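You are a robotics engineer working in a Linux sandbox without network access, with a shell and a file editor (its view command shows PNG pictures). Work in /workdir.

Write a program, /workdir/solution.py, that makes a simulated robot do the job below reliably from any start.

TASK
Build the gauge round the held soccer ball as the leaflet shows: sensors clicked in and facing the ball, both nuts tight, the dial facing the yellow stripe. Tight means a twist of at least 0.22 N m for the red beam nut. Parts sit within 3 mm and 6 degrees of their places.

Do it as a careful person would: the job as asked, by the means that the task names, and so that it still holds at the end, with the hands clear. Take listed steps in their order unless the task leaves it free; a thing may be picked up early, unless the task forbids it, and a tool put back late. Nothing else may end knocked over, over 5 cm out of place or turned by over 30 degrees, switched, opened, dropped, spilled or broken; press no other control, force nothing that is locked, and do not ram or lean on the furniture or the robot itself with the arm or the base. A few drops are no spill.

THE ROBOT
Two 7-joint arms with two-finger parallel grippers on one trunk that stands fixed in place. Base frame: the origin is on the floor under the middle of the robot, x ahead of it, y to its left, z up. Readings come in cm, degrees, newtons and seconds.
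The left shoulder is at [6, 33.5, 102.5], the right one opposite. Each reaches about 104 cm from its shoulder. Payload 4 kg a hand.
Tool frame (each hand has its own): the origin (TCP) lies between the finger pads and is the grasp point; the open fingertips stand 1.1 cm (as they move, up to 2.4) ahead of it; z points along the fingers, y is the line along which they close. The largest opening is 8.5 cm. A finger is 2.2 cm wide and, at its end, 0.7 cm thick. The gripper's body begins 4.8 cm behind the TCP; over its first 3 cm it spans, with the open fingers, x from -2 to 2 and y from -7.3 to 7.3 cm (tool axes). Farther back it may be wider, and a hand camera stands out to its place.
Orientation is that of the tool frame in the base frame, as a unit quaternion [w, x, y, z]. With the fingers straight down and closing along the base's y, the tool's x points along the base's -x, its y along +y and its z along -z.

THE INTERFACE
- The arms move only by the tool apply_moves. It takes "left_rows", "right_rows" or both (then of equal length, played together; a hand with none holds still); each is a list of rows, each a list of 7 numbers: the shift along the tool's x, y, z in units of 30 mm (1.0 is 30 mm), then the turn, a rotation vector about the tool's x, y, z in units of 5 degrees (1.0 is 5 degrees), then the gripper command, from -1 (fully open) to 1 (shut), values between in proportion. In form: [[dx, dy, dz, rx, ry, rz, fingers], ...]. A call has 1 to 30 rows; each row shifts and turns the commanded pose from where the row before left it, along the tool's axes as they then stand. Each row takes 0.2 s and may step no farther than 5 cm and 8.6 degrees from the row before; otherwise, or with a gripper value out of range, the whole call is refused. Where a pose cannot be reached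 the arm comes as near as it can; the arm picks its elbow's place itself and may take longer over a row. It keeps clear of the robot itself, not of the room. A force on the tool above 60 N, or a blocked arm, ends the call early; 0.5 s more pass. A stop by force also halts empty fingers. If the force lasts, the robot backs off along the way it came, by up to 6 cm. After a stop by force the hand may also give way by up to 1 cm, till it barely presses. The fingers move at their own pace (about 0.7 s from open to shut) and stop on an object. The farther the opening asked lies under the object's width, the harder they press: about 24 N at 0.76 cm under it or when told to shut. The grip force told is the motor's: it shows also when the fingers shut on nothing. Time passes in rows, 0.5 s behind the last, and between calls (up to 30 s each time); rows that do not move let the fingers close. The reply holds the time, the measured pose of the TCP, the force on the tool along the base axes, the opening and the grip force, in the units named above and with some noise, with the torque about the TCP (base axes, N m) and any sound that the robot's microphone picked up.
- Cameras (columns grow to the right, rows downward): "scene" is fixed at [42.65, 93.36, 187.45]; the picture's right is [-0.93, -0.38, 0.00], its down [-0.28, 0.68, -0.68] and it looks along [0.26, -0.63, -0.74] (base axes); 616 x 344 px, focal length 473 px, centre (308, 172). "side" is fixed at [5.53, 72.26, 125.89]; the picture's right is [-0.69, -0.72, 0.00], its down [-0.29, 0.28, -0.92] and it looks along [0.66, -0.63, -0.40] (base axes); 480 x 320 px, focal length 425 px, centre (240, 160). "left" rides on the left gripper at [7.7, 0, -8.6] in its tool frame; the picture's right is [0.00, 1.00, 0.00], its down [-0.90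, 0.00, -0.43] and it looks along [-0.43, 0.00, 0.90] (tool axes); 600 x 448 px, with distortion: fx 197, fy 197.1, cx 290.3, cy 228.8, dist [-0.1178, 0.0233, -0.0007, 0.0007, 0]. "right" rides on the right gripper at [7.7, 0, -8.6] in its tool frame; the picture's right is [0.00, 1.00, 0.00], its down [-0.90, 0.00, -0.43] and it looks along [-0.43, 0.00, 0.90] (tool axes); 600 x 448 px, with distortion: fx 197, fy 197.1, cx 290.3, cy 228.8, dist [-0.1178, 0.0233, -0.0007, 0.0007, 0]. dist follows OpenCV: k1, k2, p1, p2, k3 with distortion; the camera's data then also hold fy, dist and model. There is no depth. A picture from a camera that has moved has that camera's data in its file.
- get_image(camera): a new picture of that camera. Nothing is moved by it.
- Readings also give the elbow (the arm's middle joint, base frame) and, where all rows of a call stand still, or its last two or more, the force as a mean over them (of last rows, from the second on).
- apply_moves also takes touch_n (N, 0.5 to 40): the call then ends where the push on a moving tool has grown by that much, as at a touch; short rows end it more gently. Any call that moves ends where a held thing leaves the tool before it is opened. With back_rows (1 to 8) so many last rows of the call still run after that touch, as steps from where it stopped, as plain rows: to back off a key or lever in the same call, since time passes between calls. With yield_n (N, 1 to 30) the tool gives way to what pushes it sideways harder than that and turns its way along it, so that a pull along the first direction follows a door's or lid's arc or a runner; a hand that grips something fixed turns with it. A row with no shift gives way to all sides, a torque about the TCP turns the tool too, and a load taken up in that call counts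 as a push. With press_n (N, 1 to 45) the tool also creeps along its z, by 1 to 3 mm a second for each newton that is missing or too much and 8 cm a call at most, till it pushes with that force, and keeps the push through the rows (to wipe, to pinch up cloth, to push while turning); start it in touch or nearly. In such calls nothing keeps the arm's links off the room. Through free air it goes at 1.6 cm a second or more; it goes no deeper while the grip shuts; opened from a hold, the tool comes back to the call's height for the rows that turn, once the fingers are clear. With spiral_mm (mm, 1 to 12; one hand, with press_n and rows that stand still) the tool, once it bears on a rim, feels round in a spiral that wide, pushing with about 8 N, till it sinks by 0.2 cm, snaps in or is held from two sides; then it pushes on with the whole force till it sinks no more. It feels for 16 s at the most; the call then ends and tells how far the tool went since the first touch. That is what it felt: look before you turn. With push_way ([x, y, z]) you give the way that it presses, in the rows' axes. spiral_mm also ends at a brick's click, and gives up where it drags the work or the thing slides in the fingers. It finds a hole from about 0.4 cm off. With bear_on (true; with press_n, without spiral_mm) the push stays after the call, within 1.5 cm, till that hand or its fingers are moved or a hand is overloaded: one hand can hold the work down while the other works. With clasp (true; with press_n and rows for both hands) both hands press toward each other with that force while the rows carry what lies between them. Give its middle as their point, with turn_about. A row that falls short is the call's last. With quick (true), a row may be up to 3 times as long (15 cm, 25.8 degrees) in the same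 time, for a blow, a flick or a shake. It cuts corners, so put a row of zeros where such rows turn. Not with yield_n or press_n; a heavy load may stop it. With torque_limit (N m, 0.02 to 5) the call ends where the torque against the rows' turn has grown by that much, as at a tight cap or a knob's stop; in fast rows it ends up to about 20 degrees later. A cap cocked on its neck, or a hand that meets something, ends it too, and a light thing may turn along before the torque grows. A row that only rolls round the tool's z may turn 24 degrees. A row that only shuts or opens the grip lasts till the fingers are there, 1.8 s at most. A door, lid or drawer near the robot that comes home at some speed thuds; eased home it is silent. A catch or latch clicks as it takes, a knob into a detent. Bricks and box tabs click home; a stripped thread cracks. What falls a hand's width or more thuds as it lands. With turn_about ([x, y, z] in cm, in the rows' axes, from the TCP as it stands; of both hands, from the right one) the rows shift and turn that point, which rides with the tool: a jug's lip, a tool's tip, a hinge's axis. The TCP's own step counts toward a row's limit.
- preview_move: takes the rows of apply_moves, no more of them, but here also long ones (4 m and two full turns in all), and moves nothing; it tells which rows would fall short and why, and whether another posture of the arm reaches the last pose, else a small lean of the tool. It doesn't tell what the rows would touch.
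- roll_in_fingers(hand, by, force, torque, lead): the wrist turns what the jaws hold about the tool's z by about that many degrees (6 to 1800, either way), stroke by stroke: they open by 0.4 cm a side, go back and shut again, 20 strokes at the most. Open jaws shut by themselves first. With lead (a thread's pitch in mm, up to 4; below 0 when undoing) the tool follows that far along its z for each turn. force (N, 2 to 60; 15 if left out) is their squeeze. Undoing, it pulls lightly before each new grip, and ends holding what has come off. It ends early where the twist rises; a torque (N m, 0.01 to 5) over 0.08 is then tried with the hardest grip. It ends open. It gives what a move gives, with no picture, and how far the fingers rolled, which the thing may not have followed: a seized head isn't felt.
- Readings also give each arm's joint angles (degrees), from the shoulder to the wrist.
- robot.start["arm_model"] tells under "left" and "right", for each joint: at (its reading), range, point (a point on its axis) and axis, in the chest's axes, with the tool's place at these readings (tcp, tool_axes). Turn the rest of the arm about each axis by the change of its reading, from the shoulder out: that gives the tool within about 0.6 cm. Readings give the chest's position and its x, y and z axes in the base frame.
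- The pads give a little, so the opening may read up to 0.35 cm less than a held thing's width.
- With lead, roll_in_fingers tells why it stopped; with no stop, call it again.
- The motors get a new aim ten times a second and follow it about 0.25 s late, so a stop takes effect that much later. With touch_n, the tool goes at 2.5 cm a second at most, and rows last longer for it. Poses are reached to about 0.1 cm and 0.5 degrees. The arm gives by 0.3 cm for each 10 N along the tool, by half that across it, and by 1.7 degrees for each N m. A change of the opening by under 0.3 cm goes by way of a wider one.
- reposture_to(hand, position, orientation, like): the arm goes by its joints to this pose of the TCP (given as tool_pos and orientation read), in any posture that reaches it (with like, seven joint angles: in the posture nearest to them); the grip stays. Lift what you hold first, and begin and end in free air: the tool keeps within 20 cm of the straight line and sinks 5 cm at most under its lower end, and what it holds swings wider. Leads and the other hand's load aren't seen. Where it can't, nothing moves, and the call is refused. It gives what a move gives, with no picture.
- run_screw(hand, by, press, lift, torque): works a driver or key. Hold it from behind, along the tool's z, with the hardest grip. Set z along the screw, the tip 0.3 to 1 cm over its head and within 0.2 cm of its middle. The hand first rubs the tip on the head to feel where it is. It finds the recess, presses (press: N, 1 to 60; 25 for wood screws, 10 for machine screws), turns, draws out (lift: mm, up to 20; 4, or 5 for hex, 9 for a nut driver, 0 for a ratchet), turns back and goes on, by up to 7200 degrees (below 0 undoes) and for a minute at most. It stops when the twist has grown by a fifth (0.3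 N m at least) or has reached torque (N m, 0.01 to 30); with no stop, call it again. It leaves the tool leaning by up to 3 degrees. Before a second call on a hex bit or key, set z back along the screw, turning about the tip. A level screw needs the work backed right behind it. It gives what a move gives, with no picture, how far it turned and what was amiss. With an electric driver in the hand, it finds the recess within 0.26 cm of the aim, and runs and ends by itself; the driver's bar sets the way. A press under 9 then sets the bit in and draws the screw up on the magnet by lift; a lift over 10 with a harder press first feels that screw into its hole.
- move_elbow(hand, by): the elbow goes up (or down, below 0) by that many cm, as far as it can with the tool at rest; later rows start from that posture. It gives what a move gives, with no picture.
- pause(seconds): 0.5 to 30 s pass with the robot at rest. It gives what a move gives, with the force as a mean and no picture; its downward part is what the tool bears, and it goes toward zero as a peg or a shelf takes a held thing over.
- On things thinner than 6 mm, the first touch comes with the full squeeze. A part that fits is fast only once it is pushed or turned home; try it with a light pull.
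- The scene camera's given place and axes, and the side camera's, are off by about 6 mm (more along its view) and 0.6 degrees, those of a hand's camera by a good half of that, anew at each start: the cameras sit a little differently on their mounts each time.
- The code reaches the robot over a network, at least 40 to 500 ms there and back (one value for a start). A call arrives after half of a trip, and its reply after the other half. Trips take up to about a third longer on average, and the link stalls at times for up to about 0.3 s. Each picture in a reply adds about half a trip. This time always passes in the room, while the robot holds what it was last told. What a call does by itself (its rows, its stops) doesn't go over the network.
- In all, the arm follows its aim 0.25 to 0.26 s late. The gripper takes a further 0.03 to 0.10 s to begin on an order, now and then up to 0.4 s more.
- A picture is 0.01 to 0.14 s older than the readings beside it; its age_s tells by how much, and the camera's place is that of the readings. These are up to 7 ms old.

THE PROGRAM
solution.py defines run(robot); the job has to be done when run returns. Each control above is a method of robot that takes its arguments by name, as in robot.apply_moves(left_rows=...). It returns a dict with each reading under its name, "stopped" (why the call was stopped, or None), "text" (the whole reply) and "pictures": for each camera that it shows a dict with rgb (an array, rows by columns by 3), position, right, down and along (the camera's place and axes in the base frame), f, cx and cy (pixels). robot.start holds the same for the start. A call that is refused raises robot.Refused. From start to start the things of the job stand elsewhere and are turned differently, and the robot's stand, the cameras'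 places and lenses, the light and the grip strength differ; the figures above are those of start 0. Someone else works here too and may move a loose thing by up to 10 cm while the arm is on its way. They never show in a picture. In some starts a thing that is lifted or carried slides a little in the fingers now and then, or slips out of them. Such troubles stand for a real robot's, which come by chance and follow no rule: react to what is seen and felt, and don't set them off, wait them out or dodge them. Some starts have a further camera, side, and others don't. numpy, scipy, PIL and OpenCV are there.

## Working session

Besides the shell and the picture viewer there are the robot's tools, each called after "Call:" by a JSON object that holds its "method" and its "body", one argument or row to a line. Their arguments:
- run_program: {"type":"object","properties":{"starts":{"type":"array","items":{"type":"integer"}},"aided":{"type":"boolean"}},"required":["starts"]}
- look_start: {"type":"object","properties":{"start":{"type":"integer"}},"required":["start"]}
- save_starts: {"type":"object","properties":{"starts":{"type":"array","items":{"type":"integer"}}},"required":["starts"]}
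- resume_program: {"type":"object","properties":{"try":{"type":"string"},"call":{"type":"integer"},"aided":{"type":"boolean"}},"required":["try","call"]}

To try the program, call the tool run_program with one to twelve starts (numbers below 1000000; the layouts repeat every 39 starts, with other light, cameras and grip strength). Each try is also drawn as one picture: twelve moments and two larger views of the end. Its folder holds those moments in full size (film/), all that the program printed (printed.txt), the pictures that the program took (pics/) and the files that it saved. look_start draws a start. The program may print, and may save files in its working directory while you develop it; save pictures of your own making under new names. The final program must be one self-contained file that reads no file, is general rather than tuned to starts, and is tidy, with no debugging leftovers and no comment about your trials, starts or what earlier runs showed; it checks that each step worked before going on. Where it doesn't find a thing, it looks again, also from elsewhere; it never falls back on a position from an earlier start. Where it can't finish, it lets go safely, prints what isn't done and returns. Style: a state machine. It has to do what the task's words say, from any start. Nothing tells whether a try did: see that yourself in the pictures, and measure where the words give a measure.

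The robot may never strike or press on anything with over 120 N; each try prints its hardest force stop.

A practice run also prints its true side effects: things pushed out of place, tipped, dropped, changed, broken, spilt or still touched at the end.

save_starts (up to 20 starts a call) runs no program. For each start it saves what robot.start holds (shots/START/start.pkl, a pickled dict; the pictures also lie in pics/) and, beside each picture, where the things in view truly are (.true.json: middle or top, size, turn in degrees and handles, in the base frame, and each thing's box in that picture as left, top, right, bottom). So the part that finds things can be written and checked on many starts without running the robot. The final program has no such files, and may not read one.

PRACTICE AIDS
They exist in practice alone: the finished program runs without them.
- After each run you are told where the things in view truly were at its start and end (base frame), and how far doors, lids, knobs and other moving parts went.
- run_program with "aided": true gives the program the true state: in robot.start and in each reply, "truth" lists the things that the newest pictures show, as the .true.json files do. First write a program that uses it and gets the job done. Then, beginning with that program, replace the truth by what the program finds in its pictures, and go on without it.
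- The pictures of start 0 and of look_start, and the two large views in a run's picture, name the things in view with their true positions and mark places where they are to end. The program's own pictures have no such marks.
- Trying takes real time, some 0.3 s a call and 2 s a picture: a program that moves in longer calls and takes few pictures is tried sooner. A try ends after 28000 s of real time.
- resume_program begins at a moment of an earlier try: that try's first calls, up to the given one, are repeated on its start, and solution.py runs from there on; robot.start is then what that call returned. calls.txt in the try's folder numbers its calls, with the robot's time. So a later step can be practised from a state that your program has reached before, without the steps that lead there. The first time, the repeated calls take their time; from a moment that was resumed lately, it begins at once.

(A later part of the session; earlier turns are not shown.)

```bash
cd /workdir && cat src/e_grips.py
```

```text
# --------------------------------------------------------------------------- ways to hold a part

def patch(x0, x1, z0, z1):
    """Sample points on the face that a pad may press on."""
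    xs, zs = (np.linspace(a + 0.1, b - 0.1, max(4, round((b - a) / 0.2))) for a, b in ((x0, x1), (z0, z1)))
    return np.array(list(itertools.product(xs, zs)))


def bargains(costs, drawbacks):
    """Those choices that are clearly cheaper than all with a smaller drawback."""
    chosen, least = set(), np.inf
    for i in np.lexsort((costs, np.round(drawbacks / 0.08))):
        if costs[i] < least - 0.07:
            chosen.add(i)
            least = costs[i]
    return chosen


def grips_across(frame, width, face, step=10):
    """Tool poses that close along the frame's y on a face in its x-z plane, each with a cost.

    A grip is the cheaper the wider its contact and the nearer that lies to the face's middle.
    Dearer ones are kept where they reach less far in or less far down.
    """
    middle, size = face.mean(0), np.ptp(face, axis=0) / 2 + 0.1
    depths, offsets = np.array(list(itertools.product(np.geomspace(0.7, 3.7, 16), np.arange(-1.6, 1.7, 0.2)))).T
    grips = []
    for angle in range(0, 360, step):
        axes = turn(y=angle)
        side, ahead = ((face - middle) @ axes[::2, :3:2][:2]).T
        tips = ahead.min() + depths
        touched = (np.abs(side - offsets[:, None]) < 1.0) & (ahead < tips[:, None] - 0.15)
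        share = touched / np.maximum(touched.sum(1, keepdims=True), 1)
        centre = share @ face
        spread = np.sqrt(np.maximum(share @ (face ** 2).sum(1) - (centre ** 2).sum(1), 1e-3))
        costs = 0.8 / spread + np.abs(centre - middle) / size @ [1.2, 0.2] + 0.1 * np.abs(offsets)
        costs[costs > 3.2] = np.inf
        drop = -tips * axes[2, 2] - offsets * axes[2, 0]
        for i in bargains(costs, depths) | bargains(costs, drop):
            tool = frame @ shift(middle[0], 0, middle[1]) @ axes @ shift(offsets[i], 0, tips[i] - fingertip(width))
            grips += [(tool @ flip, width, costs[i]) for flip in spins(180)]
    return grips


class Kind:
    """What there is to know about one sort of part.

    alike are the poses that map it onto itself, and rests those in which it can lie on a bench at
    height 0. Over its seat it is first held at the height hover; rim and home are those of the
    seat's Site, and narrow are grips for a cramped seat.
    """

    def __init__(self, name, shape, colour, faces, alike, rests, hover, rim, home=0.35, narrow=()):
        self.name, self.shape, self.colour, self.narrow = name, shape, colour, narrow
        self.hover, self.rim, self.home = hover, rim, home
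        self.coarse = np.random.default_rng(0).permutation(len(shape.points))[:160]
        self.spots = shape.points[self.coarse[:6]]
        self.extent = np.ptp(shape.points, axis=0)
        self.size = np.linalg.norm(self.extent)
        self.long = self.size > 20
        self.alike = np.array(alike)
        self.balls = shape.balls()
        self.middle = np.average(self.balls[:, :3], 0, self.balls[:, 3] ** 3)
        self.faces = faces
        self.rests = [self.laid(rest) for rest in rests]

    def angle(self, pose, other):
        """The least turn that makes the part look the same at two poses."""
        traces = ((pose @ self.alike)[:, :3, :3] * other[:3, :3]).sum((1, 2))
        return math.degrees(math.acos(np.clip((traces.max() - 1) / 2, -1, 1)))

    def laid(self, pose):
        """The pose moved so that the part's middle is over the origin and it touches height 0."""
        lowest = min((pose @ frame)[2, 3] - sum(self.extents(pose @ frame, half, is_round))
                     for frame, half, is_round in self.shape.boxes)
        return shift(*-carry(pose, self.middle)[:2], -lowest) @ pose

    @staticmethod
    def extents(pose, half, is_round):
        drop = np.abs(pose[2, :3]) * half
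        return (math.hypot(*drop[:2]), drop[2]) if is_round else drop

    def grips(self):
        """Tool poses in the part's axes, their widths and their costs."""
        grips = [*self.narrow] + [grip for face in self.faces for grip in grips_across(*face)]
        tools, widths, costs = (np.array(column) for column in zip(*grips))
        itself, clear = Room(self.shape.boxes, []), np.zeros(len(grips), bool)
        for width in set(widths):
            clear[widths == width] = itself.tool_gaps(tools[widths == width], gripper_balls(width + 1)) > 0.25
        return tools[clear], widths[clear], costs[clear]


AS_BUILT, ON_SIDE, ON_BACK, ON_FRONT, ON_HEAD = np.eye(4), turn(x=90), turn(y=-90), turn(y=90), turn(x=180)
ACROSS_X, ACROSS_Y = turn(z=90), np.eye(4)

# By an upper corner, which keeps the knuckles clear of the ball and the post.
CORNER_GRIPS = [(turn(z=side) @ shift(-0.9, 0, SENSOR_HEIGHT) @ aim(0, pitch, camera_up)
                 @ shift(offset if camera_up else -offset, 0, 1.3 - fingertip(2.4)), 2.4, 1.2 - offset)
                for side in (90, -90) for pitch, offset in ((40, 0), (35, -0.15), (30, -0.3), (25, -0.45))
                for camera_up in (True, False)]

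SPACER_RIM = POST_LENGTH - SOCKET_HEIGHT
CARRIER_RIM = SPACER_RIM - SPACER_HEIGHT
DIAL_RIM = POST_LENGTH + BEAM_THICKNESS + FLANGE_HEIGHT - BALL_HEIGHT - BALL_RADIUS     # when its tip reaches the ball

POST = Kind("post", post_shape(), "grey", [(ACROSS_Y, 3.0, patch(-1.5, 1.5, z - 2, z + 2)) for z in (12, 14)],
            spins(90), [ON_SIDE], SOCKET_HEIGHT + 3, SOCKET_HEIGHT, 1.0)
SPACER = Kind("spacer", spacer_shape(), "blue", [(ACROSS_Y, 4.0, patch(-2, 2, 0, 6))],
              spins(90), [AS_BUILT, ON_SIDE], SPACER_RIM + STUD_LENGTH + 1.3, SPACER_RIM)
CARRIER = Kind("carrier", carrier_shape(), "orange",
               [(ACROSS_Y, 4.4, patch(-2.2, 2.2, 0, 2.6)), (shift(z=1.3) @ ON_SIDE, 2.6, patch(1.6, 4.4, -1.4, 1.4), 30),
                (shift(1.8) @ ACROSS_X, 7.96, patch(-1.4, 1.4, 0, 2.6), 15)],
               [AS_BUILT], [AS_BUILT, ON_BACK, ON_HEAD, ON_SIDE, ON_SIDE @ ON_HEAD],
               CARRIER_RIM + STUD_LENGTH + 1.3, CARRIER_RIM)
SENSOR = Kind("sensor", sensor_shape(), "black",
              [(ACROSS_X, 2.4, patch(-0.9, 0.9, 0, 3.2)), (ACROSS_Y, 1.8, patch(-1.2, 1.2, 0, 3.2))],
              [AS_BUILT], [ON_SIDE, ON_SIDE @ turn(z=180), ON_HEAD, ON_BACK, ON_FRONT],
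              PEG_LENGTH + 0.45, PEG_LENGTH, 0.8, CORNER_GRIPS)
BEAM = Kind("beam", beam_shape(), "grey", [(ACROSS_Y, 3.0, patch(-2, 2, 0, 1.6), 5)],
            spins(180), [AS_BUILT, ON_SIDE], STUD_LENGTH + 1.0, STUD_LENGTH, 0.5)
NUT = Kind("nut", nut_shape(), "red", [(ACROSS_Y, 3.4, patch(-0.5, 0.5, 0, 1.8))],
           spins(15), [AS_BUILT, ON_SIDE], STUD_LENGTH - BEAM_THICKNESS + 1.5, STUD_LENGTH - BEAM_THICKNESS, 0.97)
BUSH = Kind("bush", bush_shape(), "yellow", [(ACROSS_Y, 2.6, patch(-0.5, 0.5, -0.3, 0.7))],
            spins(15), [AS_BUILT, ON_HEAD, turn(x=70)], BUSH_SHANK + 1.5, BUSH_SHANK, 0.8)
DIAL = Kind("dial", dial_shape(), "black or white",
            [(ACROSS_Y, 5.6, patch(-1, 1, DIAL_MIDDLE - 1.6, DIAL_MIDDLE + 0.2)),
             (ACROSS_X, 2.0, patch(-1.8, 1.8, DIAL_MIDDLE - 1.8, DIAL_MIDDLE + 1.8))],
            [AS_BUILT], [ON_BACK, ON_FRONT], DIAL_RIM + 1.5, DIAL_RIM, 0.6)


# --------------------------------------------------------------------------- planning a move

STAND_OFF = 8.0         # how far the open hand stands back from a part
LEAST_GAP = 0.1
SLACKS = (0.9, 0.5, 0.2)


def straight_up(height):
    return np.array([[0, 0, height]], float)


class Site:
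    """Poses at which a part may be taken or left. lead are the shifts by which it gets free of them.

    On its way down the part can bear on a rim at the height rim, and is in once it is under the
    height home. stroke is how far the hand must be able to turn it clockwise there. At a cramped
    site only the part's narrow grips will do, and they go with less than the usual clearance.
    """

    def __init__(self, poses, lead, room, rim=0.0, home=0.35, stroke=0, cramped=False):
        self.poses, self.lead, self.room = np.reshape(poses, (-1, 4, 4)), lead, room
        self.rim, self.home, self.stroke, self.cramped = rim, home, stroke, cramped

    def but(self, **changes):
        return Site(**{**vars(self), **changes})


class Stance:
    """How one arm holds a part at a site, and how its hand comes and goes.

    The open hand moves between tool and back, the loaded one between tool and top.
    """

    def __init__(self, site, part, grip, opening, way, cost):
        self.site, self.part, self.grip, self.opening, self.cost = site, part, grip, opening, cost
        self.tool = part @ grip
        self.back = shift(*way * STAND_OFF) @ self.tool
        self.lead = [shift(*offset) @ self.tool for offset in site.lead]
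        self.top = self.lead[-1]
        self.postures = None

    def path(self, loaded):
        """The tool's poses here, when the hand comes loaded or empty."""
        turned = [self.part @ turn(z=-angle) @ self.grip for angle in range(15, self.site.stroke + 1, 15)]
        return along([*self.lead[::-1], self.tool, *turned, *turned[::-1], self.tool, self.back] if loaded
                     else [self.back, self.tool, *self.lead], 4)

    def settle(self, chain, loaded):
        """Finds the postures in which the arm can arrive, easiest first; tells whether there are any."""
        path = self.path(loaded)
        postures, strains = (value[0] for value in chain.rough_postures(path[:1]))
        fair = np.isfinite(strains)
        if fair.any():
            trail, worst = chain.trace(postures[fair], path, self.site.room)
            total = worst + strains[fair]
            order = np.argsort(total)[:np.isfinite(total).sum()]
            if len(order):
                self.postures, self.last_postures, self.strain = trail[0, order], trail[-1, order], worst[order[0]]
        return self.postures is not None


def tight(gaps):
    return np.where(gaps > LEAST_GAP, 1.2 * ramp(gaps, 0.8, 0) ** 2 + 0.2 * ramp(gaps, ROOMY, 0), np.inf)


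class Options:
    """The cost of each wanted grip of a part, for each of its like poses, at one site with one arm."""

    def __init__(self, kind, site, chain, wanted=True, grips=None):
        self.kind, self.site = kind, site
        self.grips, widths, self.grip_costs = grips or kind.grips
        self.parts = (site.poses[:, None] @ kind.alike).reshape(-1, 4, 4)
        self.costs = np.full((len(self.grips), len(self.parts)), np.inf)
        self.openings, self.ways = np.zeros(self.costs.shape), np.zeros(self.costs.shape + (3,))
        wanted = wanted & (np.arange(len(widths)) < (len(kind.narrow) if site.cramped else np.inf))
        for width in set(widths[wanted]):
            rows, columns = np.nonzero(np.outer(wanted & (widths == width), np.ones(len(self.parts), bool)))
            self.rate(rows, columns, width, chain)
        self.costs = np.max([np.roll(self.costs, steps, 1) for steps in range(site.stroke // 15 + 1)], 0)

    def rate(self, rows, columns, width, chain):
        room, lead, leeway = self.site.room, self.site.lead, 0.4 * self.site.cramped
        tools, costs = self.parts[columns] @ self.grips[rows], np.zeros(len(rows))

        def keep(more):
            nonlocal rows, columns, tools, costs
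            fair = np.isfinite(more)
            rows, columns, tools, costs = rows[fair], columns[fair], tools[fair], (costs + more)[fair]
            return fair

        keep(0.5 * ramp(tools[:, 2, 0], 0, -0.5))      # the camera sees less from under the hand
        keep(self.site.stroke / 25 * np.hypot(*tools[:, :2, 2].T) ** 2)     # a leaning hand swings wide
        wrists = tools[:, :3, 3] - chain.hand * tools[:, :3, 2]
        reach = np.linalg.norm(wrists - chain.shoulder, axis=1)
        cramp = 1.5 * ramp(wrists[:, 0] - STAND_OFF * tools[:, 0, 2], 27, 17)       # the wrist comes near the trunk
        keep(np.where((reach < chain.upper + chain.fore) & (wrists[:, 2] > BENCH_TOP), cramp, np.inf))
        for offset in (lead[-1], np.zeros(3)):
            keep(chain.rough_postures(shift(*offset) @ tools)[1].min(1, initial=np.inf) / 2)
        shut, gaps = gripper_balls(width), np.full(len(tools), ROOMY)
        for moved in along([np.eye(4)] + [shift(*offset) for offset in lead], 2.5):
            gaps = np.minimum(gaps, room.tool_gaps(moved @ tools, shut) + leeway)
            gaps = gaps[keep(np.where(gaps > LEAST_GAP, 0, np.inf))]
        best, openings, ways = np.full(len(tools), np.inf), np.zeros(len(tools)), np.zeros((len(tools), 3))
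        for slack, upward in itertools.product(SLACKS, (0, 1, 8)):
            opening, way = min(width + 2 * slack, WIDEST), unit(upward * UP - tools[:, :3, 2])
            reach = np.linalg.norm(tools[:, :3, 3] - chain.hand * tools[:, :3, 2] + STAND_OFF * way - chain.shoulder, axis=1)
            penalty = 0.5 / (opening - width) + 0.03 * min(upward, 3) + ramp(reach - chain.upper - chain.fore, -5, 0)
            trying = np.flatnonzero(best > tight(gaps) + penalty)
            least = gaps[trying]
            for distance in (0, 1.2, 2.5, 4, 6, STAND_OFF):
                moved = tools[trying]
                moved[:, :3, 3] += distance * way[trying]
                least = np.minimum(least, room.tool_gaps(moved, gripper_balls(opening)) + leeway)
                better = tight(least) + penalty[trying] < best[trying]
                trying, least = trying[better], least[better]
            best[trying], openings[trying], ways[trying] = tight(least) + penalty[trying], opening, way[trying]
        self.costs[rows, columns], self.openings[rows, columns], self.ways[rows, columns] = costs + best, openings, ways

    @property
    def least(self):
        return self.costs.min(1)

    def cheapest_grips(self, count):
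        """The cheapest grips, at most two for each way of pointing the tool."""
        totals, wanted = self.grip_costs + self.least, np.zeros(len(self.grips), bool)
        for row in np.argsort(totals)[:np.isfinite(totals).sum()]:
            same = np.abs(self.grips[wanted, :3, :3] - self.grips[row, :3, :3]).max((1, 2)) < 0.01
            wanted[row] = same.sum() < 2 and wanted.sum() < count
        return wanted

    def by_pose(self):
        """For each of the site's poses, the cost of each grip there."""
        return self.costs.reshape(len(self.grips), len(self.site.poses), -1).min(2).T

    def stances(self, row, most=3):
        for column in np.argsort(self.costs[row])[:most]:
            if np.isfinite(self.costs[row, column]):
                yield Stance(self.site, self.parts[column], self.grips[row], self.openings[row, column],
                             self.ways[row, column], self.costs[row, column])


class Move:
    """One arm takes a part with one grip from one stance to another."""

    def __init__(self, arm, part, width, take, leave, cost):
        self.arm, self.part, self.width, self.take, self.leave, self.cost = arm, part, width, take, leave, cost
        self.rows = self.postures = self.strain = None

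    @property
    def path(self):
        return [*self.take.path(False), *self.rows, *self.leave.path(True)]

    def resembles(self, other):
        distance, angle = apart(self.take.tool, other.take.tool)
        return self.arm is other.arm and distance < 1 and angle < 8

    def route(self):
        """Finds the way between the stances and the postures to begin in; tells whether there is one."""
        take, leave = self.take, self.leave
        balls = loaded_balls(self.width, self.part.kind, inverse(take.grip))
        for rows, strains in ways(self.arm.chain, take.site.room, balls, take.top, leave.top,
                                  take.last_postures, leave.path(True), loaded=True):
            strains = strains + 0.02 * np.arange(len(strains))
            if strains.min() < max(take.strain, leave.strain) + 1.0:
                order = np.argsort(strains)[:(strains < strains.min() + 0.5).sum()]
                self.rows, self.postures, self.strain = rows, take.postures[order], strains.min()
                return True
        return False


def loaded_balls(opening, kind, held):
    """The hand and the part in it as balls in tool axes."""
    return np.r_[gripper_balls(round(opening, 1)), np.c_[carry(held, kind.balls[:, :3]), kind.balls[:, 3]]]


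def moves_between(arm, part, source, target, tries=14):
    """The cheapest moves between the Options at two sites."""
    grips, widths, grip_costs = part.kind.grips
    totals, moves = grip_costs + source.least + target.least, []
    for _ in range(tries):
        row = totals.argmin()
        if not np.isfinite(totals[row]) or len({id(move.take) for move in moves}) >= 4:
            break
        totals[np.abs(grips[:, :3, :3] - grips[row, :3, :3]).max((1, 2)) < 0.01] = np.inf
        takes = [stance for stance in source.stances(row) if stance.settle(arm.chain, False)]
        leaves = [stance for stance in target.stances(row) if takes and stance.settle(arm.chain, True)]
        for take, leave in itertools.product(takes, leaves):
            turning = apart(take.top, leave.top)[1]
            cost = grip_costs[row] + take.cost + leave.cost + (take.strain + leave.strain) / 2 + turning / 200
            moves.append(Move(arm, part, widths[row], take, leave, cost))
    return moves
```

```bash
cd /workdir && sed -n 1,300p src/h_job.py
```

```text
# --------------------------------------------------------------------------- the job

SIDES = {"right": -1, "left": 1}
OVERVIEWS = {"right": [shift(55, -45, 105) @ aim(0, 20), shift(50, -14, 100) @ aim(5, 22)],
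             "left": [shift(55, 25, 105) @ aim(0, 20)]}
PARKING = {"right": shift(42, -42, 108) @ aim(0, 25), "left": shift(42, 38, 108) @ aim(0, 25)}
# Where a hand looks from: its place from the base's middle, its yaw and its pitch, for the left side.
CLOSE_LOOKS = [(-16, 17, 14, -10, 22), (-5, 28, 16, -55, 20), (7, 35, 19, 0, 20), (-16, 36, 19, 0, 15)]
FURTHER_LOOKS = [(-22, 0, 17, 0, 25), (10, 30, 20, -35, 40), (-8, 47, 22, -15, 25), (-18, 22, 30, 0, 20),
                 (-12, 18, 42, 0, 22), (-12, 5, 44, 0, 22)]
LIFT = straight_up(5.0)     # how a part is taken off the bench
PECKS = [(0, 0), (-1, 0), (1, 0), (0, -1), (0, 1), (-1, -1), (1, 1), (-1, 1), (1, -1), (0, 0)]
STROKE = 105                # how far a nut is turned with one grip
NUT_TORQUE = 0.35           # N m
MOST_SETBACKS = 8           # in one step


class Step:
    """One part to be built in; seat is its place in the base's axes."""

    def __init__(self, name, kind, seat):
        self.name, self.kind, self.seat = name, kind, seat
        self.done, self.detours = False, 0
        self.shunned = []       # moves that the arm could not begin

    def allows(self, move):
        return not any(move.resembles(other) for other in self.shunned)


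def leaflet():
    """The steps in the leaflet's order."""
    def pair(kind, height, reach=POST_REACH):
        return [Step(f"{side} {kind.name}", kind, shift(0, sign * reach, height) @ turn(z=-90 * sign))
                for side, sign in SIDES.items()]

    carriers, beam_top = SOCKET_HEIGHT + SPACER_HEIGHT, POST_LENGTH + BEAM_THICKNESS
    return [*pair(POST, 0), *pair(SPACER, SOCKET_HEIGHT), *pair(CARRIER, carriers),
            *pair(SENSOR, carriers + CARRIER_HEIGHT, POST_REACH - SENSOR_REACH),
            Step("beam", BEAM, shift(z=POST_LENGTH) @ turn(z=90)), *pair(NUT, beam_top),
            Step("bush", BUSH, shift(z=beam_top)), Step("dial", DIAL, shift(z=BALL_HEIGHT + BALL_RADIUS + DIAL_STEM))]


class Job:
    """A state machine: each state is a method that returns the next state, or None at the end.

    survey -> next_step -> plan -> approach -> pick -> bring -> put [-> screw] -> release [-> snap]
    -> inspect -> next_step ... -> finish. A Setback leads to recover, and from there to look_round,
    carry_on or next_step; too many of them lead to give_up.
    """

    def __init__(self, robot):
        self.robot, readings = robot, dict(robot.start)
        self.arms = {hand: Arm(robot, hand, readings) for hand in SIDES}
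        self.steps = leaflet()
        self.bench = Bench([step.kind for step in self.steps])
        self.step = self.part = self.arm = self.move = None
        self.final = False      # whether the move under way ends in the part's seat
        self.setbacks = 0

    def run(self):
        state = self.survey
        state = DEV.begin(self, state)  # dev
        while state:
            try:
                DEV.enter(self, state)  # dev
                state = state()
            except (Setback, self.robot.Refused) as trouble:
                print(f"{self.step.name if self.step else 'survey'}: {trouble}")
                LOG("SETBACK", trouble)  # dev
                self.setbacks += 1
                state = self.recover if self.setbacks <= MOST_SETBACKS else self.give_up

    # ----------------------------------------------------------------------- getting about

    def room(self, arm):
        """What one arm has to keep clear of, the other arm included."""
        return self.bench.room(balls=[ball for other in self.arms.values() if other is not arm for ball in other.bulk()])

    def park(self, arm):
        if apart(arm.aimed, PARKING[arm.hand])[0] > 1:
            arm.go(PARKING[arm.hand], self.room(arm))

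    def make_room_for(self, arm):
        for other in self.arms.values():
            if other is not arm:
                self.park(other)

    def look_from(self, arm, tool):
        arm.go(tool, self.room(arm))
        return arm.look()

    def lookouts(self, arm, looks):
        sign, middle = SIDES[arm.hand], shift(*self.bench.base[:3, 3])
        return [middle @ shift(x, sign * y, z) @ aim(sign * yaw, pitch) for x, y, z, yaw, pitch in looks]

    # ----------------------------------------------------------------------- seats

    @property
    def seat(self):
        return self.bench.base @ self.step.seat

    def loose_parts(self):
        """The parts that could serve for this step; one that is already on the seat is the only one."""
        loose = [part for part in self.bench.parts if part.kind is self.step.kind and not part.built and part.pose is not None]
        return [part for part in loose if self.on_seat(part)] or loose

    def on_seat(self, part):
        """Whether a part is in its seat or on the way into it."""
        x, y, z = part.middle - carry(self.seat, part.kind.middle)
        return math.hypot(x, y) < 1.2 and -1 < z < part.kind.hover and lean(part.pose) < 20

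    def is_home(self, part):
        kind, (x, y, z) = part.kind, part.middle - carry(self.seat, part.kind.middle)
        if kind in (SENSOR, NUT):
            return part.fast and self.on_seat(part) and kind.angle(part.pose, self.seat) < 30
        askew = lean(part.pose) > 12 if kind is BUSH else kind.angle(part.pose, self.seat) > 5
        return math.hypot(x, y) < 0.6 and -1 < z < 0.4 and not askew

    def target(self, part):
        """The part's seat. The fingers hold a sensor and the bush too low to take them all the way home."""
        kind, room = part.kind, self.bench.room(part)
        if kind is SENSOR:
            side = np.sign(self.step.seat[1, 3])
            pose = self.seat @ shift(z=0.55) @ turn(y=-2) @ turn(z=-2 * side)      # leaning away from the ball
            lead = np.array([[0, 0, kind.hover - 0.55], [-2.5, -0.3 * side, 3.5]]) @ self.bench.base[:3, :3].T
            return Site(pose, lead, room, kind.rim, kind.home, cramped=True)
        short = 0.5 if kind is BUSH else 0
        return Site(raised(self.seat, short), straight_up(kind.hover - short), room, kind.rim, kind.home, STROKE * (kind is NUT))

    def source(self, part, target):
        """Where a part is taken from. One that sits badly in its seat is drawn out the way it went in."""
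        if not self.on_seat(part):
            return Site(part.pose, LIFT, target.room)
        out = max((part.pose - target.poses[0])[2, 3], 0)
        return target.but(poses=part.pose, lead=target.lead - out * UP)

    def stops(self, part):
        """Sites at which a part can be set down: a sensor's own hole in the block, and the bench."""
        room, hole = self.bench.room(part), part.pose if part.pose is not None and in_block(part.pose) else part.hole
        if part.kind is SENSOR and hole is not None:
            yield Site(hole @ spins(180), np.array([[0, 0, SENSOR.hover], [0, 0, 5]]), room, PEG_LENGTH)
        for rest in part.kind.rests:
            poses = self.bench.free_places(part, rest)
            if len(poses):
                yield Site(poses, LIFT, room)

    # ----------------------------------------------------------------------- states: finding things

    def survey(self):
        """Finds the base, with it how the two hand cameras really sit, and then the parts."""
        self.bench.base, views = None, []
        for hand, arm in self.arms.items():
            aside = shift(*DICE.normal(0, min(self.setbacks, 2), 3))
            own = [self.look_from(arm, aside @ tool) for tool in OVERVIEWS[hand]]
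            arm.lens.wood = wood_tint(own)
            views += own
        self.bench.base = find_stripe(views)
        if self.bench.base is None:
            raise Setback("the yellow stripe is not to be seen")
        for arm in self.arms.values():
            self.make_room_for(arm)
            views += [self.look_from(arm, aside @ tool) for tool in self.lookouts(arm, CLOSE_LOOKS)]
        base = calibrate(views, self.bench.base)
        if base is None:
            raise Setback("the base does not fit its pictures")
        self.bench.base, self.setbacks = base, 0
        for part in self.bench.parts:
            self.bench.find(part, views)
        return self.look_round

    def look_round(self):
        """Looks for the parts that are not known, from one place after another, the likeliest first."""
        bench = self.bench
        lost = [part for part in bench.parts if part.pose is None]
        if not lost:
            return self.next_step
        place = next((part.last_seen for part in lost if part.last_seen is not None), bench.base[:3, 3])
        lookouts = [(arm, tool) for arm in self.arms.values() for tool in self.lookouts(arm, CLOSE_LOOKS + FURTHER_LOOKS)]
        lookouts.sort(key=lambda lookout: np.linalg.norm((carry(lookout[1], np.array([5, 0, 12])) - place) * [1, 1, 0.7]))
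        lookouts.sort(key=lambda lookout, first=lookouts[0][0]: lookout[0] is not first)
        views = []
        for arm, tool in lookouts:
            if bench.room().tool_gaps(tool[None], gripper_balls(WIDEST))[0] < 2:
                continue
            self.make_room_for(arm)
            if arm.asked_opening < WIDEST:
                arm.open_to(WIDEST)
            try:
                views.append(self.look_from(arm, tool))
            except NoWay:
                continue
            if len(views) > 1:
                self.seek(lost, views[-4:])
            if all(part.pose is not None for part in lost):
                break
        return self.next_step

    def seek(self, parts, views):
        for part in parts:
            if part.pose is None and part is self.part and self.final and not self.step.done:
                search, freedom = self.bench.search(views, part), propped(part.kind, self.seat)
                match = max((search.near(raised(self.seat, share * part.kind.rim), freedom) for share in (0, 0.5, 1)),
                            key=lambda match: match.sure * match.merit)
                DEV.found(part, match)  # dev
                if match.sure:
                    part.pose, part.level = match.pose, False
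            if part.pose is None:
                self.bench.find(part, views)

    def next_step(self):
        self.step = next((step for step in self.steps if not step.done), None)
        if self.step is None:
            return self.finish
        parts = self.loose_parts()
        if not parts:
            self.setbacks += 2
            raise Setback("the part is not to be seen")
        if self.is_home(parts[0]):
            parts[0].built = self.step.done = True
            parts[0].pose, self.setbacks = self.seat, 0
            return self.next_step
        if parts[0] is self.part and self.part.kind is SENSOR and self.on_seat(self.part) and self.setbacks < 2:
            return self.snap
        return self.plan

    # ----------------------------------------------------------------------- states: planning

    def plan(self):
        """Chooses the part, the arm and the grip; a part is set down between where none will do."""
        for self.final, moves in self.choices():
            moves = sorted(filter(self.step.allows, moves), key=lambda move: move.cost + 0.5 * self.setbacks * DICE.random())
            self.move = next((move for move in moves[:10] if move.route()), None)
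            if self.move:
                self.part, self.arm = self.move.part, self.move.arm
                self.step.detours += not self.final
                LOG("plan", self.final, moves.index(self.move), self.arm.hand, self.move.cost, self.move.strain, desc(self.move.take.tool), self.move.take.opening, "->", desc(self.move.leave.tool), self.move.leave.opening)  # dev
                return self.approach
        self.step.shunned.clear()
        if self.setbacks % 2:
            for part in self.loose_parts():
                part.forget()
        raise Setback("there is no way to take it to its place")

    def choices(self):
        """Lists of moves, from the plainest on, and whether they end in the seat."""
        parts = self.loose_parts()
        yield True, [move for part in parts for move in self.direct_moves(part)]
        for stops in zip(*map(self.stops, parts)) if self.step.detours < 6 else ():
            yield False, [move for part, stop in zip(parts, stops) for move in self.detours(part, stop)]

    def direct_moves(self, part):
        moves, site = [], self.target(part)
        for arm in self.arms.values():
            target = Options(part.kind, site, arm.chain)
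            source = Options(part.kind, self.source(part, site), arm.chain, np.isfinite(target.least))
            moves += moves_between(arm, part, source, target)
        for move in moves:
            move.cost += apart(part.pose, self.seat)[0] / 25
        return moves

    def detours(self, part, stop):
        """Moves to a place from which another grip or the other arm can take the part to its seat."""
        kind, target = part.kind, self.target(part)
        source, legs = self.source(part, target), {}
        for arm, site in itertools.product(self.arms.values(), (source, target)):
            there = Options(kind, site, arm.chain)
            here = Options(kind, stop, arm.chain, there.cheapest_grips(14))
            legs[arm, site] = there, (here.by_pose() + there.least + kind.grips[2]).min(1)
        extras = [(apart(pose, part.pose)[0] + apart(pose, self.seat)[0]) / 40 + kind.angle(pose, self.seat) / 120
                  if apart(pose, part.pose)[0] > 3 or kind.angle(pose, part.pose) > 20 else np.inf for pose in stop.poses]
        totals = [(legs[first, source][1][i] + legs[second, target][1][i] + extra, first, second, i)
                  for first, second in itertools.product(self.arms.values(), repeat=2) for i, extra in enumerate(extras)]
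        for _, first, second, i in sorted((total for total in totals if total[0] < np.inf), key=lambda total: total[0])[:10]:
            both = []
            for arm, site in ((first, source), (second, target)):
                there = legs[arm, site][0]
                here = Options(kind, stop.but(poses=stop.poses[i]), arm.chain, there.cheapest_grips(14))
                moves = moves_between(arm, part, *((there, here) if site is source else (here, there)))
                both.append(sorted(filter(self.step.allows, moves), key=lambda move: move.cost))
            if both[0] and any(move.route() for move in both[1][:3]):
                for move in both[0]:
                    move.cost += both[1][0].cost + extras[i]
                return both[0]
        return []

    # ----------------------------------------------------------------------- states: moving a part

    def approach(self):
        """Brings the open hand before the part and looks whether all is still as planned."""
        arm, part, take = self.arm, self.part, self.move.take
        self.make_room_for(arm)
        arm.open_to(take.opening)
        try:
            arm.go(take.back, self.room(arm), self.move.path, self.move.postures, self.move.strain)
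        except NoWay:
            self.step.shunned.append(self.move)
            raise
        view = arm.look()
```

```bash
cd /workdir && sed -n 300,600p src/h_job.py
```

```text
        view = arm.look()
        match = self.bench.search([view], part).near(take.part, part.freedom(take.part))
        DEV.match("approach", match, take.part, part.kind)  # dev
        if match.likely:
            part.pose = match.pose
            part.views.append(view)
        else:
            part.forget()
        if self.bench.review(view) or part.pose is None:
            raise Setback("something has been moved")
        distance, angle = apart(part.pose @ take.grip, take.tool)
        if distance > 0.8 or angle > 6:
            raise Setback("it lies otherwise than planned for")
        return self.pick

    def pick(self):
        """Puts the fingers round the part, looks once more, and grips."""
        arm, part, take = self.arm, self.part, self.move.take
        tool = part.pose @ take.grip
        if arm.glide(tool @ inverse(take.tool) @ take.back, tool, touch_n=6):
            part.forget()
            raise Setback("the fingers met something on their way to it")
        view, freedom = arm.look(), part.freedom(part.pose)
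        DEV.match("alone", self.bench.search([view], part).fit(part.pose, freedom), part.pose, part.kind)  # dev
        if self.bench.search([view], part).fit(part.pose, freedom).refuted:
            part.forget()
            raise Setback("it is not between the fingers")
        DEV.match("between", self.bench.search([*part.views[-2:], view], part).fit(part.pose, freedom), part.pose, part.kind)  # dev
        part.pose = self.bench.search([*part.views[-2:], view], part).fit(part.pose, freedom).pose
        tool = part.pose @ take.grip
        if apart(arm.tool, tool)[0] > 0.15:
            arm.aimed = arm.tool
            arm.glide(tool, step=0.3, touch_n=6)
        arm.open_to(0)
        if not arm.grips(self.move.width):
            arm.open_to(take.opening)
            part.forget()
            raise Setback("the fingers did not close on it")
        if part.kind is NUT and self.on_seat(part):
            self.move.leave = take
        # The pads centre the part and square it up; what is left is a shift and a turn between them.
        miss = inverse(arm.tool) @ tool
        arm.held = shift(miss[0, 3], 0, miss[2, 3]) @ turn(y=rotation_vector(miss)[1]) @ inverse(take.grip)
        if in_block(part.pose):
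            part.hole = part.pose
        arm.load, arm.width, arm.heard_snap, part.pose, part.views = part, self.move.width, False, None, []
        return self.screw if self.move.leave is take else self.bring

    def bring(self):
        arm, take = self.arm, self.move.take
        lead = [shift(*offset) @ arm.aimed for offset in take.site.lead]
        lead[-1] = between(lead[-2] if len(lead) > 1 else arm.aimed, lead[-1], 0.85)
        arm.fly([*along([arm.aimed, *lead, take.top], 1.3)[1:], *self.move.rows])
        return self.put

    def check_hold(self):
        """Looks how the part sits in the fingers, and takes note if it has slid."""
        arm, kind = self.arm, self.part.kind
        if not arm.grips(arm.width):
            raise Setback("it has left the fingers")
        view = arm.look()
        search, pose = self.bench.search([view], self.part), view.tool @ arm.held
        match = search.near(pose, gripped(kind, view.tool, arm.held))
        DEV.match("hold", match, pose, kind, view.tool)  # dev
        if not match.likely:
            match = search.near(pose, gripped(kind, view.tool, arm.held, 3))
            DEV.match("wide hold", match, pose, kind, view.tool)  # dev
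            if match.support < 0.75 or not match.sure:
                return
        distance, angle = apart(view.tool, match.pose @ inverse(arm.held))
        if distance > 0.2 or angle > 1.5:
            arm.held = inverse(view.tool) @ match.pose

    def holding_at(self, offset):
        """The tool's pose that holds the part at a shift from where it is to be left."""
        return shift(*offset) @ self.move.leave.part @ inverse(self.arm.held)

    def height(self):
        """How far the held part is over its seat, or over the place where it is to be set down."""
        middle, goal = self.part.kind.middle, self.seat if self.final else self.move.leave.part
        return (carry(self.arm.tool @ self.arm.held, middle) - carry(goal, middle))[2]

    def lower(self):
        """Lowers the part straight down till it bears, slowly near the rim and near the end."""
        arm, site = self.arm, self.move.leave.site
        start = self.height()
        heights, end = [start], (site.poses[0] - self.seat)[2, 3] if site.cramped else -1.2
        while heights[-1] > end:
            slow = abs(heights[-1] - site.rim) < 1.2 or heights[-1] < 1.2
            heights.append(max(heights[-1] - (0.2 if slow else 0.5), end))
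        arm.play([raised(arm.aimed, height - start) for height in heights[1:]], touch_n=5)
        LOG("height", self.height())  # dev
        if not arm.grips(arm.width):
            raise Setback("it has left the fingers")

    def put(self):
        """Lowers the part into its place by touch; where it bears on the rim, tries a little to each side."""
        arm, site = self.arm, self.move.leave.site
        self.check_hold()
        distance, angle = apart(self.holding_at(site.lead[-1]), self.move.leave.top)
        if distance > 0.8 or angle > 5:
            return self.carry_on
        if arm.glide(*map(self.holding_at, site.lead[::-1]), step=1.0, **({"touch_n": 5} if site.cramped else {})):
            raise Setback("the hand met something over the place")
        arm.aimed = arm.tool
        if not site.rim:
            self.lower()
            return self.release
        inside, above = max(0.7 * site.rim, site.rim - 1.5, site.home), self.holding_at(site.lead[0])
        for x, y in np.array(PECKS) * (0.2 if self.part.kind is SENSOR else 0.3):
            arm.glide_freely(raised(arm.aimed, min(0.8, (above - arm.aimed)[2, 3])), step=0.5)
            arm.glide_freely(moved_to(above, np.r_[above[:2, 3] + [x, y], arm.aimed[2, 3]]), step=0.5)
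            self.lower()
            if self.height() < inside:
                break
        return self.sink

    def sink(self):
        """Takes the part the rest of the way home; where it sticks, feels round for the way on."""
        arm, kind, site, spirals = self.arm, self.part.kind, self.move.leave.site, 0
        while self.height() > site.home:
            before = self.height()
            self.lower()
            if self.height() > before - 0.15:
                if spirals == 2 and self.height() < min(3, site.rim / 2):
                    break       # it may have slid in the fingers; the next look will tell
                if spirals == 2:
                    raise Setback("it does not go into its place")
                spirals += 1
                arm.play([arm.aimed] * 3, spiral_mm=5, **arm.pressing(6 if kind is SENSOR else 12))
                LOG("height", self.height())  # dev
        return self.screw if kind is NUT else self.release

    def screw(self):
        """Runs a nut down its stud, stroke by stroke, and tightens it."""
        arm, part, opening = self.arm, self.part, self.move.leave.opening
        axis, start, misses = carry(arm.tool @ arm.held, part.kind.middle), raised(arm.tool, -self.height()), 0
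        spare = Room([box(0, 130, -70, 70, 0, self.seat[2, 3])], []).tool_gaps(start[None], gripper_balls(arm.width))[0]
        start = raised(start, -np.clip(spare - 0.35, -0.2, 0.3))      # as low as the beam lets the fingers go
        LOG("spare", spare)  # dev
        part.pose, part.level, arm.load = self.seat, False, None      # the stud keeps it from here on

        def turned(tool, angles):
            return [shift(*axis) @ turn(z=-angle) @ shift(*-axis) @ tool for angle in angles]

        def swing_back():
            angle = apart(start, arm.aimed)[1]
            rows = [arm.aimed, *turned(start, np.linspace(angle, 0, 2 + int(angle / 8))[1:])]
            arm.play(rows, [opening] * len(rows))
            arm.aimed = arm.tool

        def tighten():
            swing_back()
            arm.play([start, start], [opening, 0])
            for angle in range(3, STROKE, 3):
                arm.play(turned(start, [angle] * 3))
                LOG("tighten", angle, "twist", arm.twist(axis))  # dev
                if arm.twist(axis) > NUT_TORQUE:
                    return True
                if angle > 12 and arm.twist(axis) < 0.06:
                    return False
            return False

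        arm.play(turned(arm.aimed, np.linspace(5, STROKE, 21)), torque_limit=0.25, **arm.pressing(5))
        for _ in range(40):
            swing_back()
            rows = [start, start, *turned(start, np.linspace(7.5, STROKE, 14))]
            stopped = arm.play(rows, [opening] + [arm.width - 0.45] * (len(rows) - 1), torque_limit=0.15)
            _ % 4 == 0 and DEV.nut(self)  # dev
            misses = 0 if arm.grips(arm.width) else misses + 1
            if misses == 3:
                arm.open_to(opening)
                part.forget()
                raise Setback("it has left its stud")
            if stopped and tighten():
                part.fast = True
                swing_back()
                return self.release
        arm.open_to(opening)
        raise Setback("it does not get tight")

    def release(self):
        arm, part, leave = self.arm, self.part, self.move.leave
        tool = arm.tool
        arm.open_to(leave.opening)
        part.pose, part.level, arm.load = self.seat if self.final else leave.part, not self.final, None
        arm.glide_freely(shift(*(leave.back - leave.tool)[:3, 3]) @ tool, step=1.0 if leave.site.cramped else 2.0)
        return self.snap if leave.site.cramped else self.inspect

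    def snap(self):
        """Presses a sensor home with the edge of the shut fingertips, till it clicks."""
        arm, side = self.arm, np.sign(self.step.seat[1, 3])
        camera_up = self.move.leave.tool[2, 0] > 0
        top = moved_to(self.bench.base, carry(self.seat, np.array([0.1, 0, SENSOR_HEIGHT])))
        tool = top @ aim(6 * side, 45, camera_up) @ shift(1.1 if camera_up else -1.1, 0, -fingertip(0))
        self.make_room_for(arm)
        arm.open_to(0)
        arm.go(raised(tool, 2), self.room(arm))
        for force in (6, 12, 18):
            touched = arm.glide(raised(tool, -0.8), step=0.25, touch_n=force)
            height = (arm.tool - tool)[2, 3]
            LOG("snap", arm.heard_snap, height)  # dev
            arm.glide_freely(raised(tool, 2))
            self.part.fast = arm.heard_snap or bool(touched and force > 15 and abs(height) < 0.15)
            if self.part.fast:
                break
        arm.glide_freely(arm.aimed @ shift(z=-6))
        arm.open_to(5)
        if not self.part.fast:
            self.part.forget()
            raise Setback("it does not click")
        return self.inspect

    def inspect(self):
        """Looks whether the part is where it was left."""
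        part, view = self.part, self.arm.look()
        freedom = seated(part.kind) if self.final else part.freedom(part.pose)
        match = self.bench.search([view], part).near(part.pose, freedom)
        DEV.match("inspect", match, part.pose, part.kind)  # dev
        if not match.likely:
            part.forget()
            raise Setback("it is not to be seen where it was left")
        if match.sure:
            part.pose, part.views = match.pose, [view]
        if self.final and not self.is_home(part):
            part.forget()
            raise Setback("it does not sit as it should")
        return self.next_step

    # ----------------------------------------------------------------------- states: mishaps and the end

    def free_hands(self):
        """Takes note of a lost load, and draws the empty hands out of tight places."""
        for arm in self.arms.values():
            if arm.load and not arm.grips(arm.width):
                arm.load.forget(arm.tool[:3, 3])
                arm.load = None
                if arm.opening > 0.3:
                    arm.open_to(arm.opening + 1)
            if not arm.load:
                arm.back_out(self.bench.room())

    def recover(self):
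        self.free_hands()
        if self.step is None and not any(part.pose is not None for part in self.bench.parts):
            return self.survey
        return self.carry_on if self.arm and self.arm.load else self.look_round

    def carry_on(self):
        """With the part still in the fingers, finds a new way to its seat, or else to a free place."""
        arm, part, leave = self.arm, self.part, self.move.leave
        arm.aimed = arm.tool
        x, y, z = (arm.tool - self.holding_at(leave.site.lead[0]))[:3, 3]
        if math.hypot(x, y) < 1.5 and z < 0:
            arm.glide_freely(raised(arm.aimed, -z), step=1.0)
        self.check_hold()
        seats = [(True, self.target(part))] if self.final and self.setbacks < 3 else []
        for final, site in seats + [(False, stop) for stop in self.stops(part) if self.setbacks < 4 or not stop.rim]:
            options = Options(part.kind, site, arm.chain, grips=(inverse(arm.held)[None], np.array([arm.width]), np.zeros(1)))
            options.costs += np.linalg.norm(options.parts[:, :3, 3] - arm.tool[:3, 3], axis=1) / 40
            for stance in options.stances(0, 6):
                if stance.settle(arm.chain, True):
                    arm.go(stance.top, self.room(arm), stance.path(True), stance.postures, stance.strain)
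                    self.final, self.move.leave = final, stance
                    return self.put
        raise Setback("there is no place to put it")

    def give_up(self):
        """Sets down what is held, and ends."""
        try:
            self.free_hands()
            if self.arm and self.arm.load:
                self.carry_on()
                self.put()
                self.release()
        except (Setback, self.robot.Refused) as trouble:
            print(f"letting go: {trouble}")
        return self.finish

    def finish(self):
        """Takes the hands away and tells what is left undone."""
        for arm in self.arms.values():
            try:
                self.park(arm)
            except (Setback, self.robot.Refused) as trouble:
                print(f"parking: {trouble}")
        undone = [step.name for step in self.steps if not step.done]
        print("Not done: " + ", ".join(undone) if undone else "The gauge is built.")


def run(robot):
    Job(robot).run()
```

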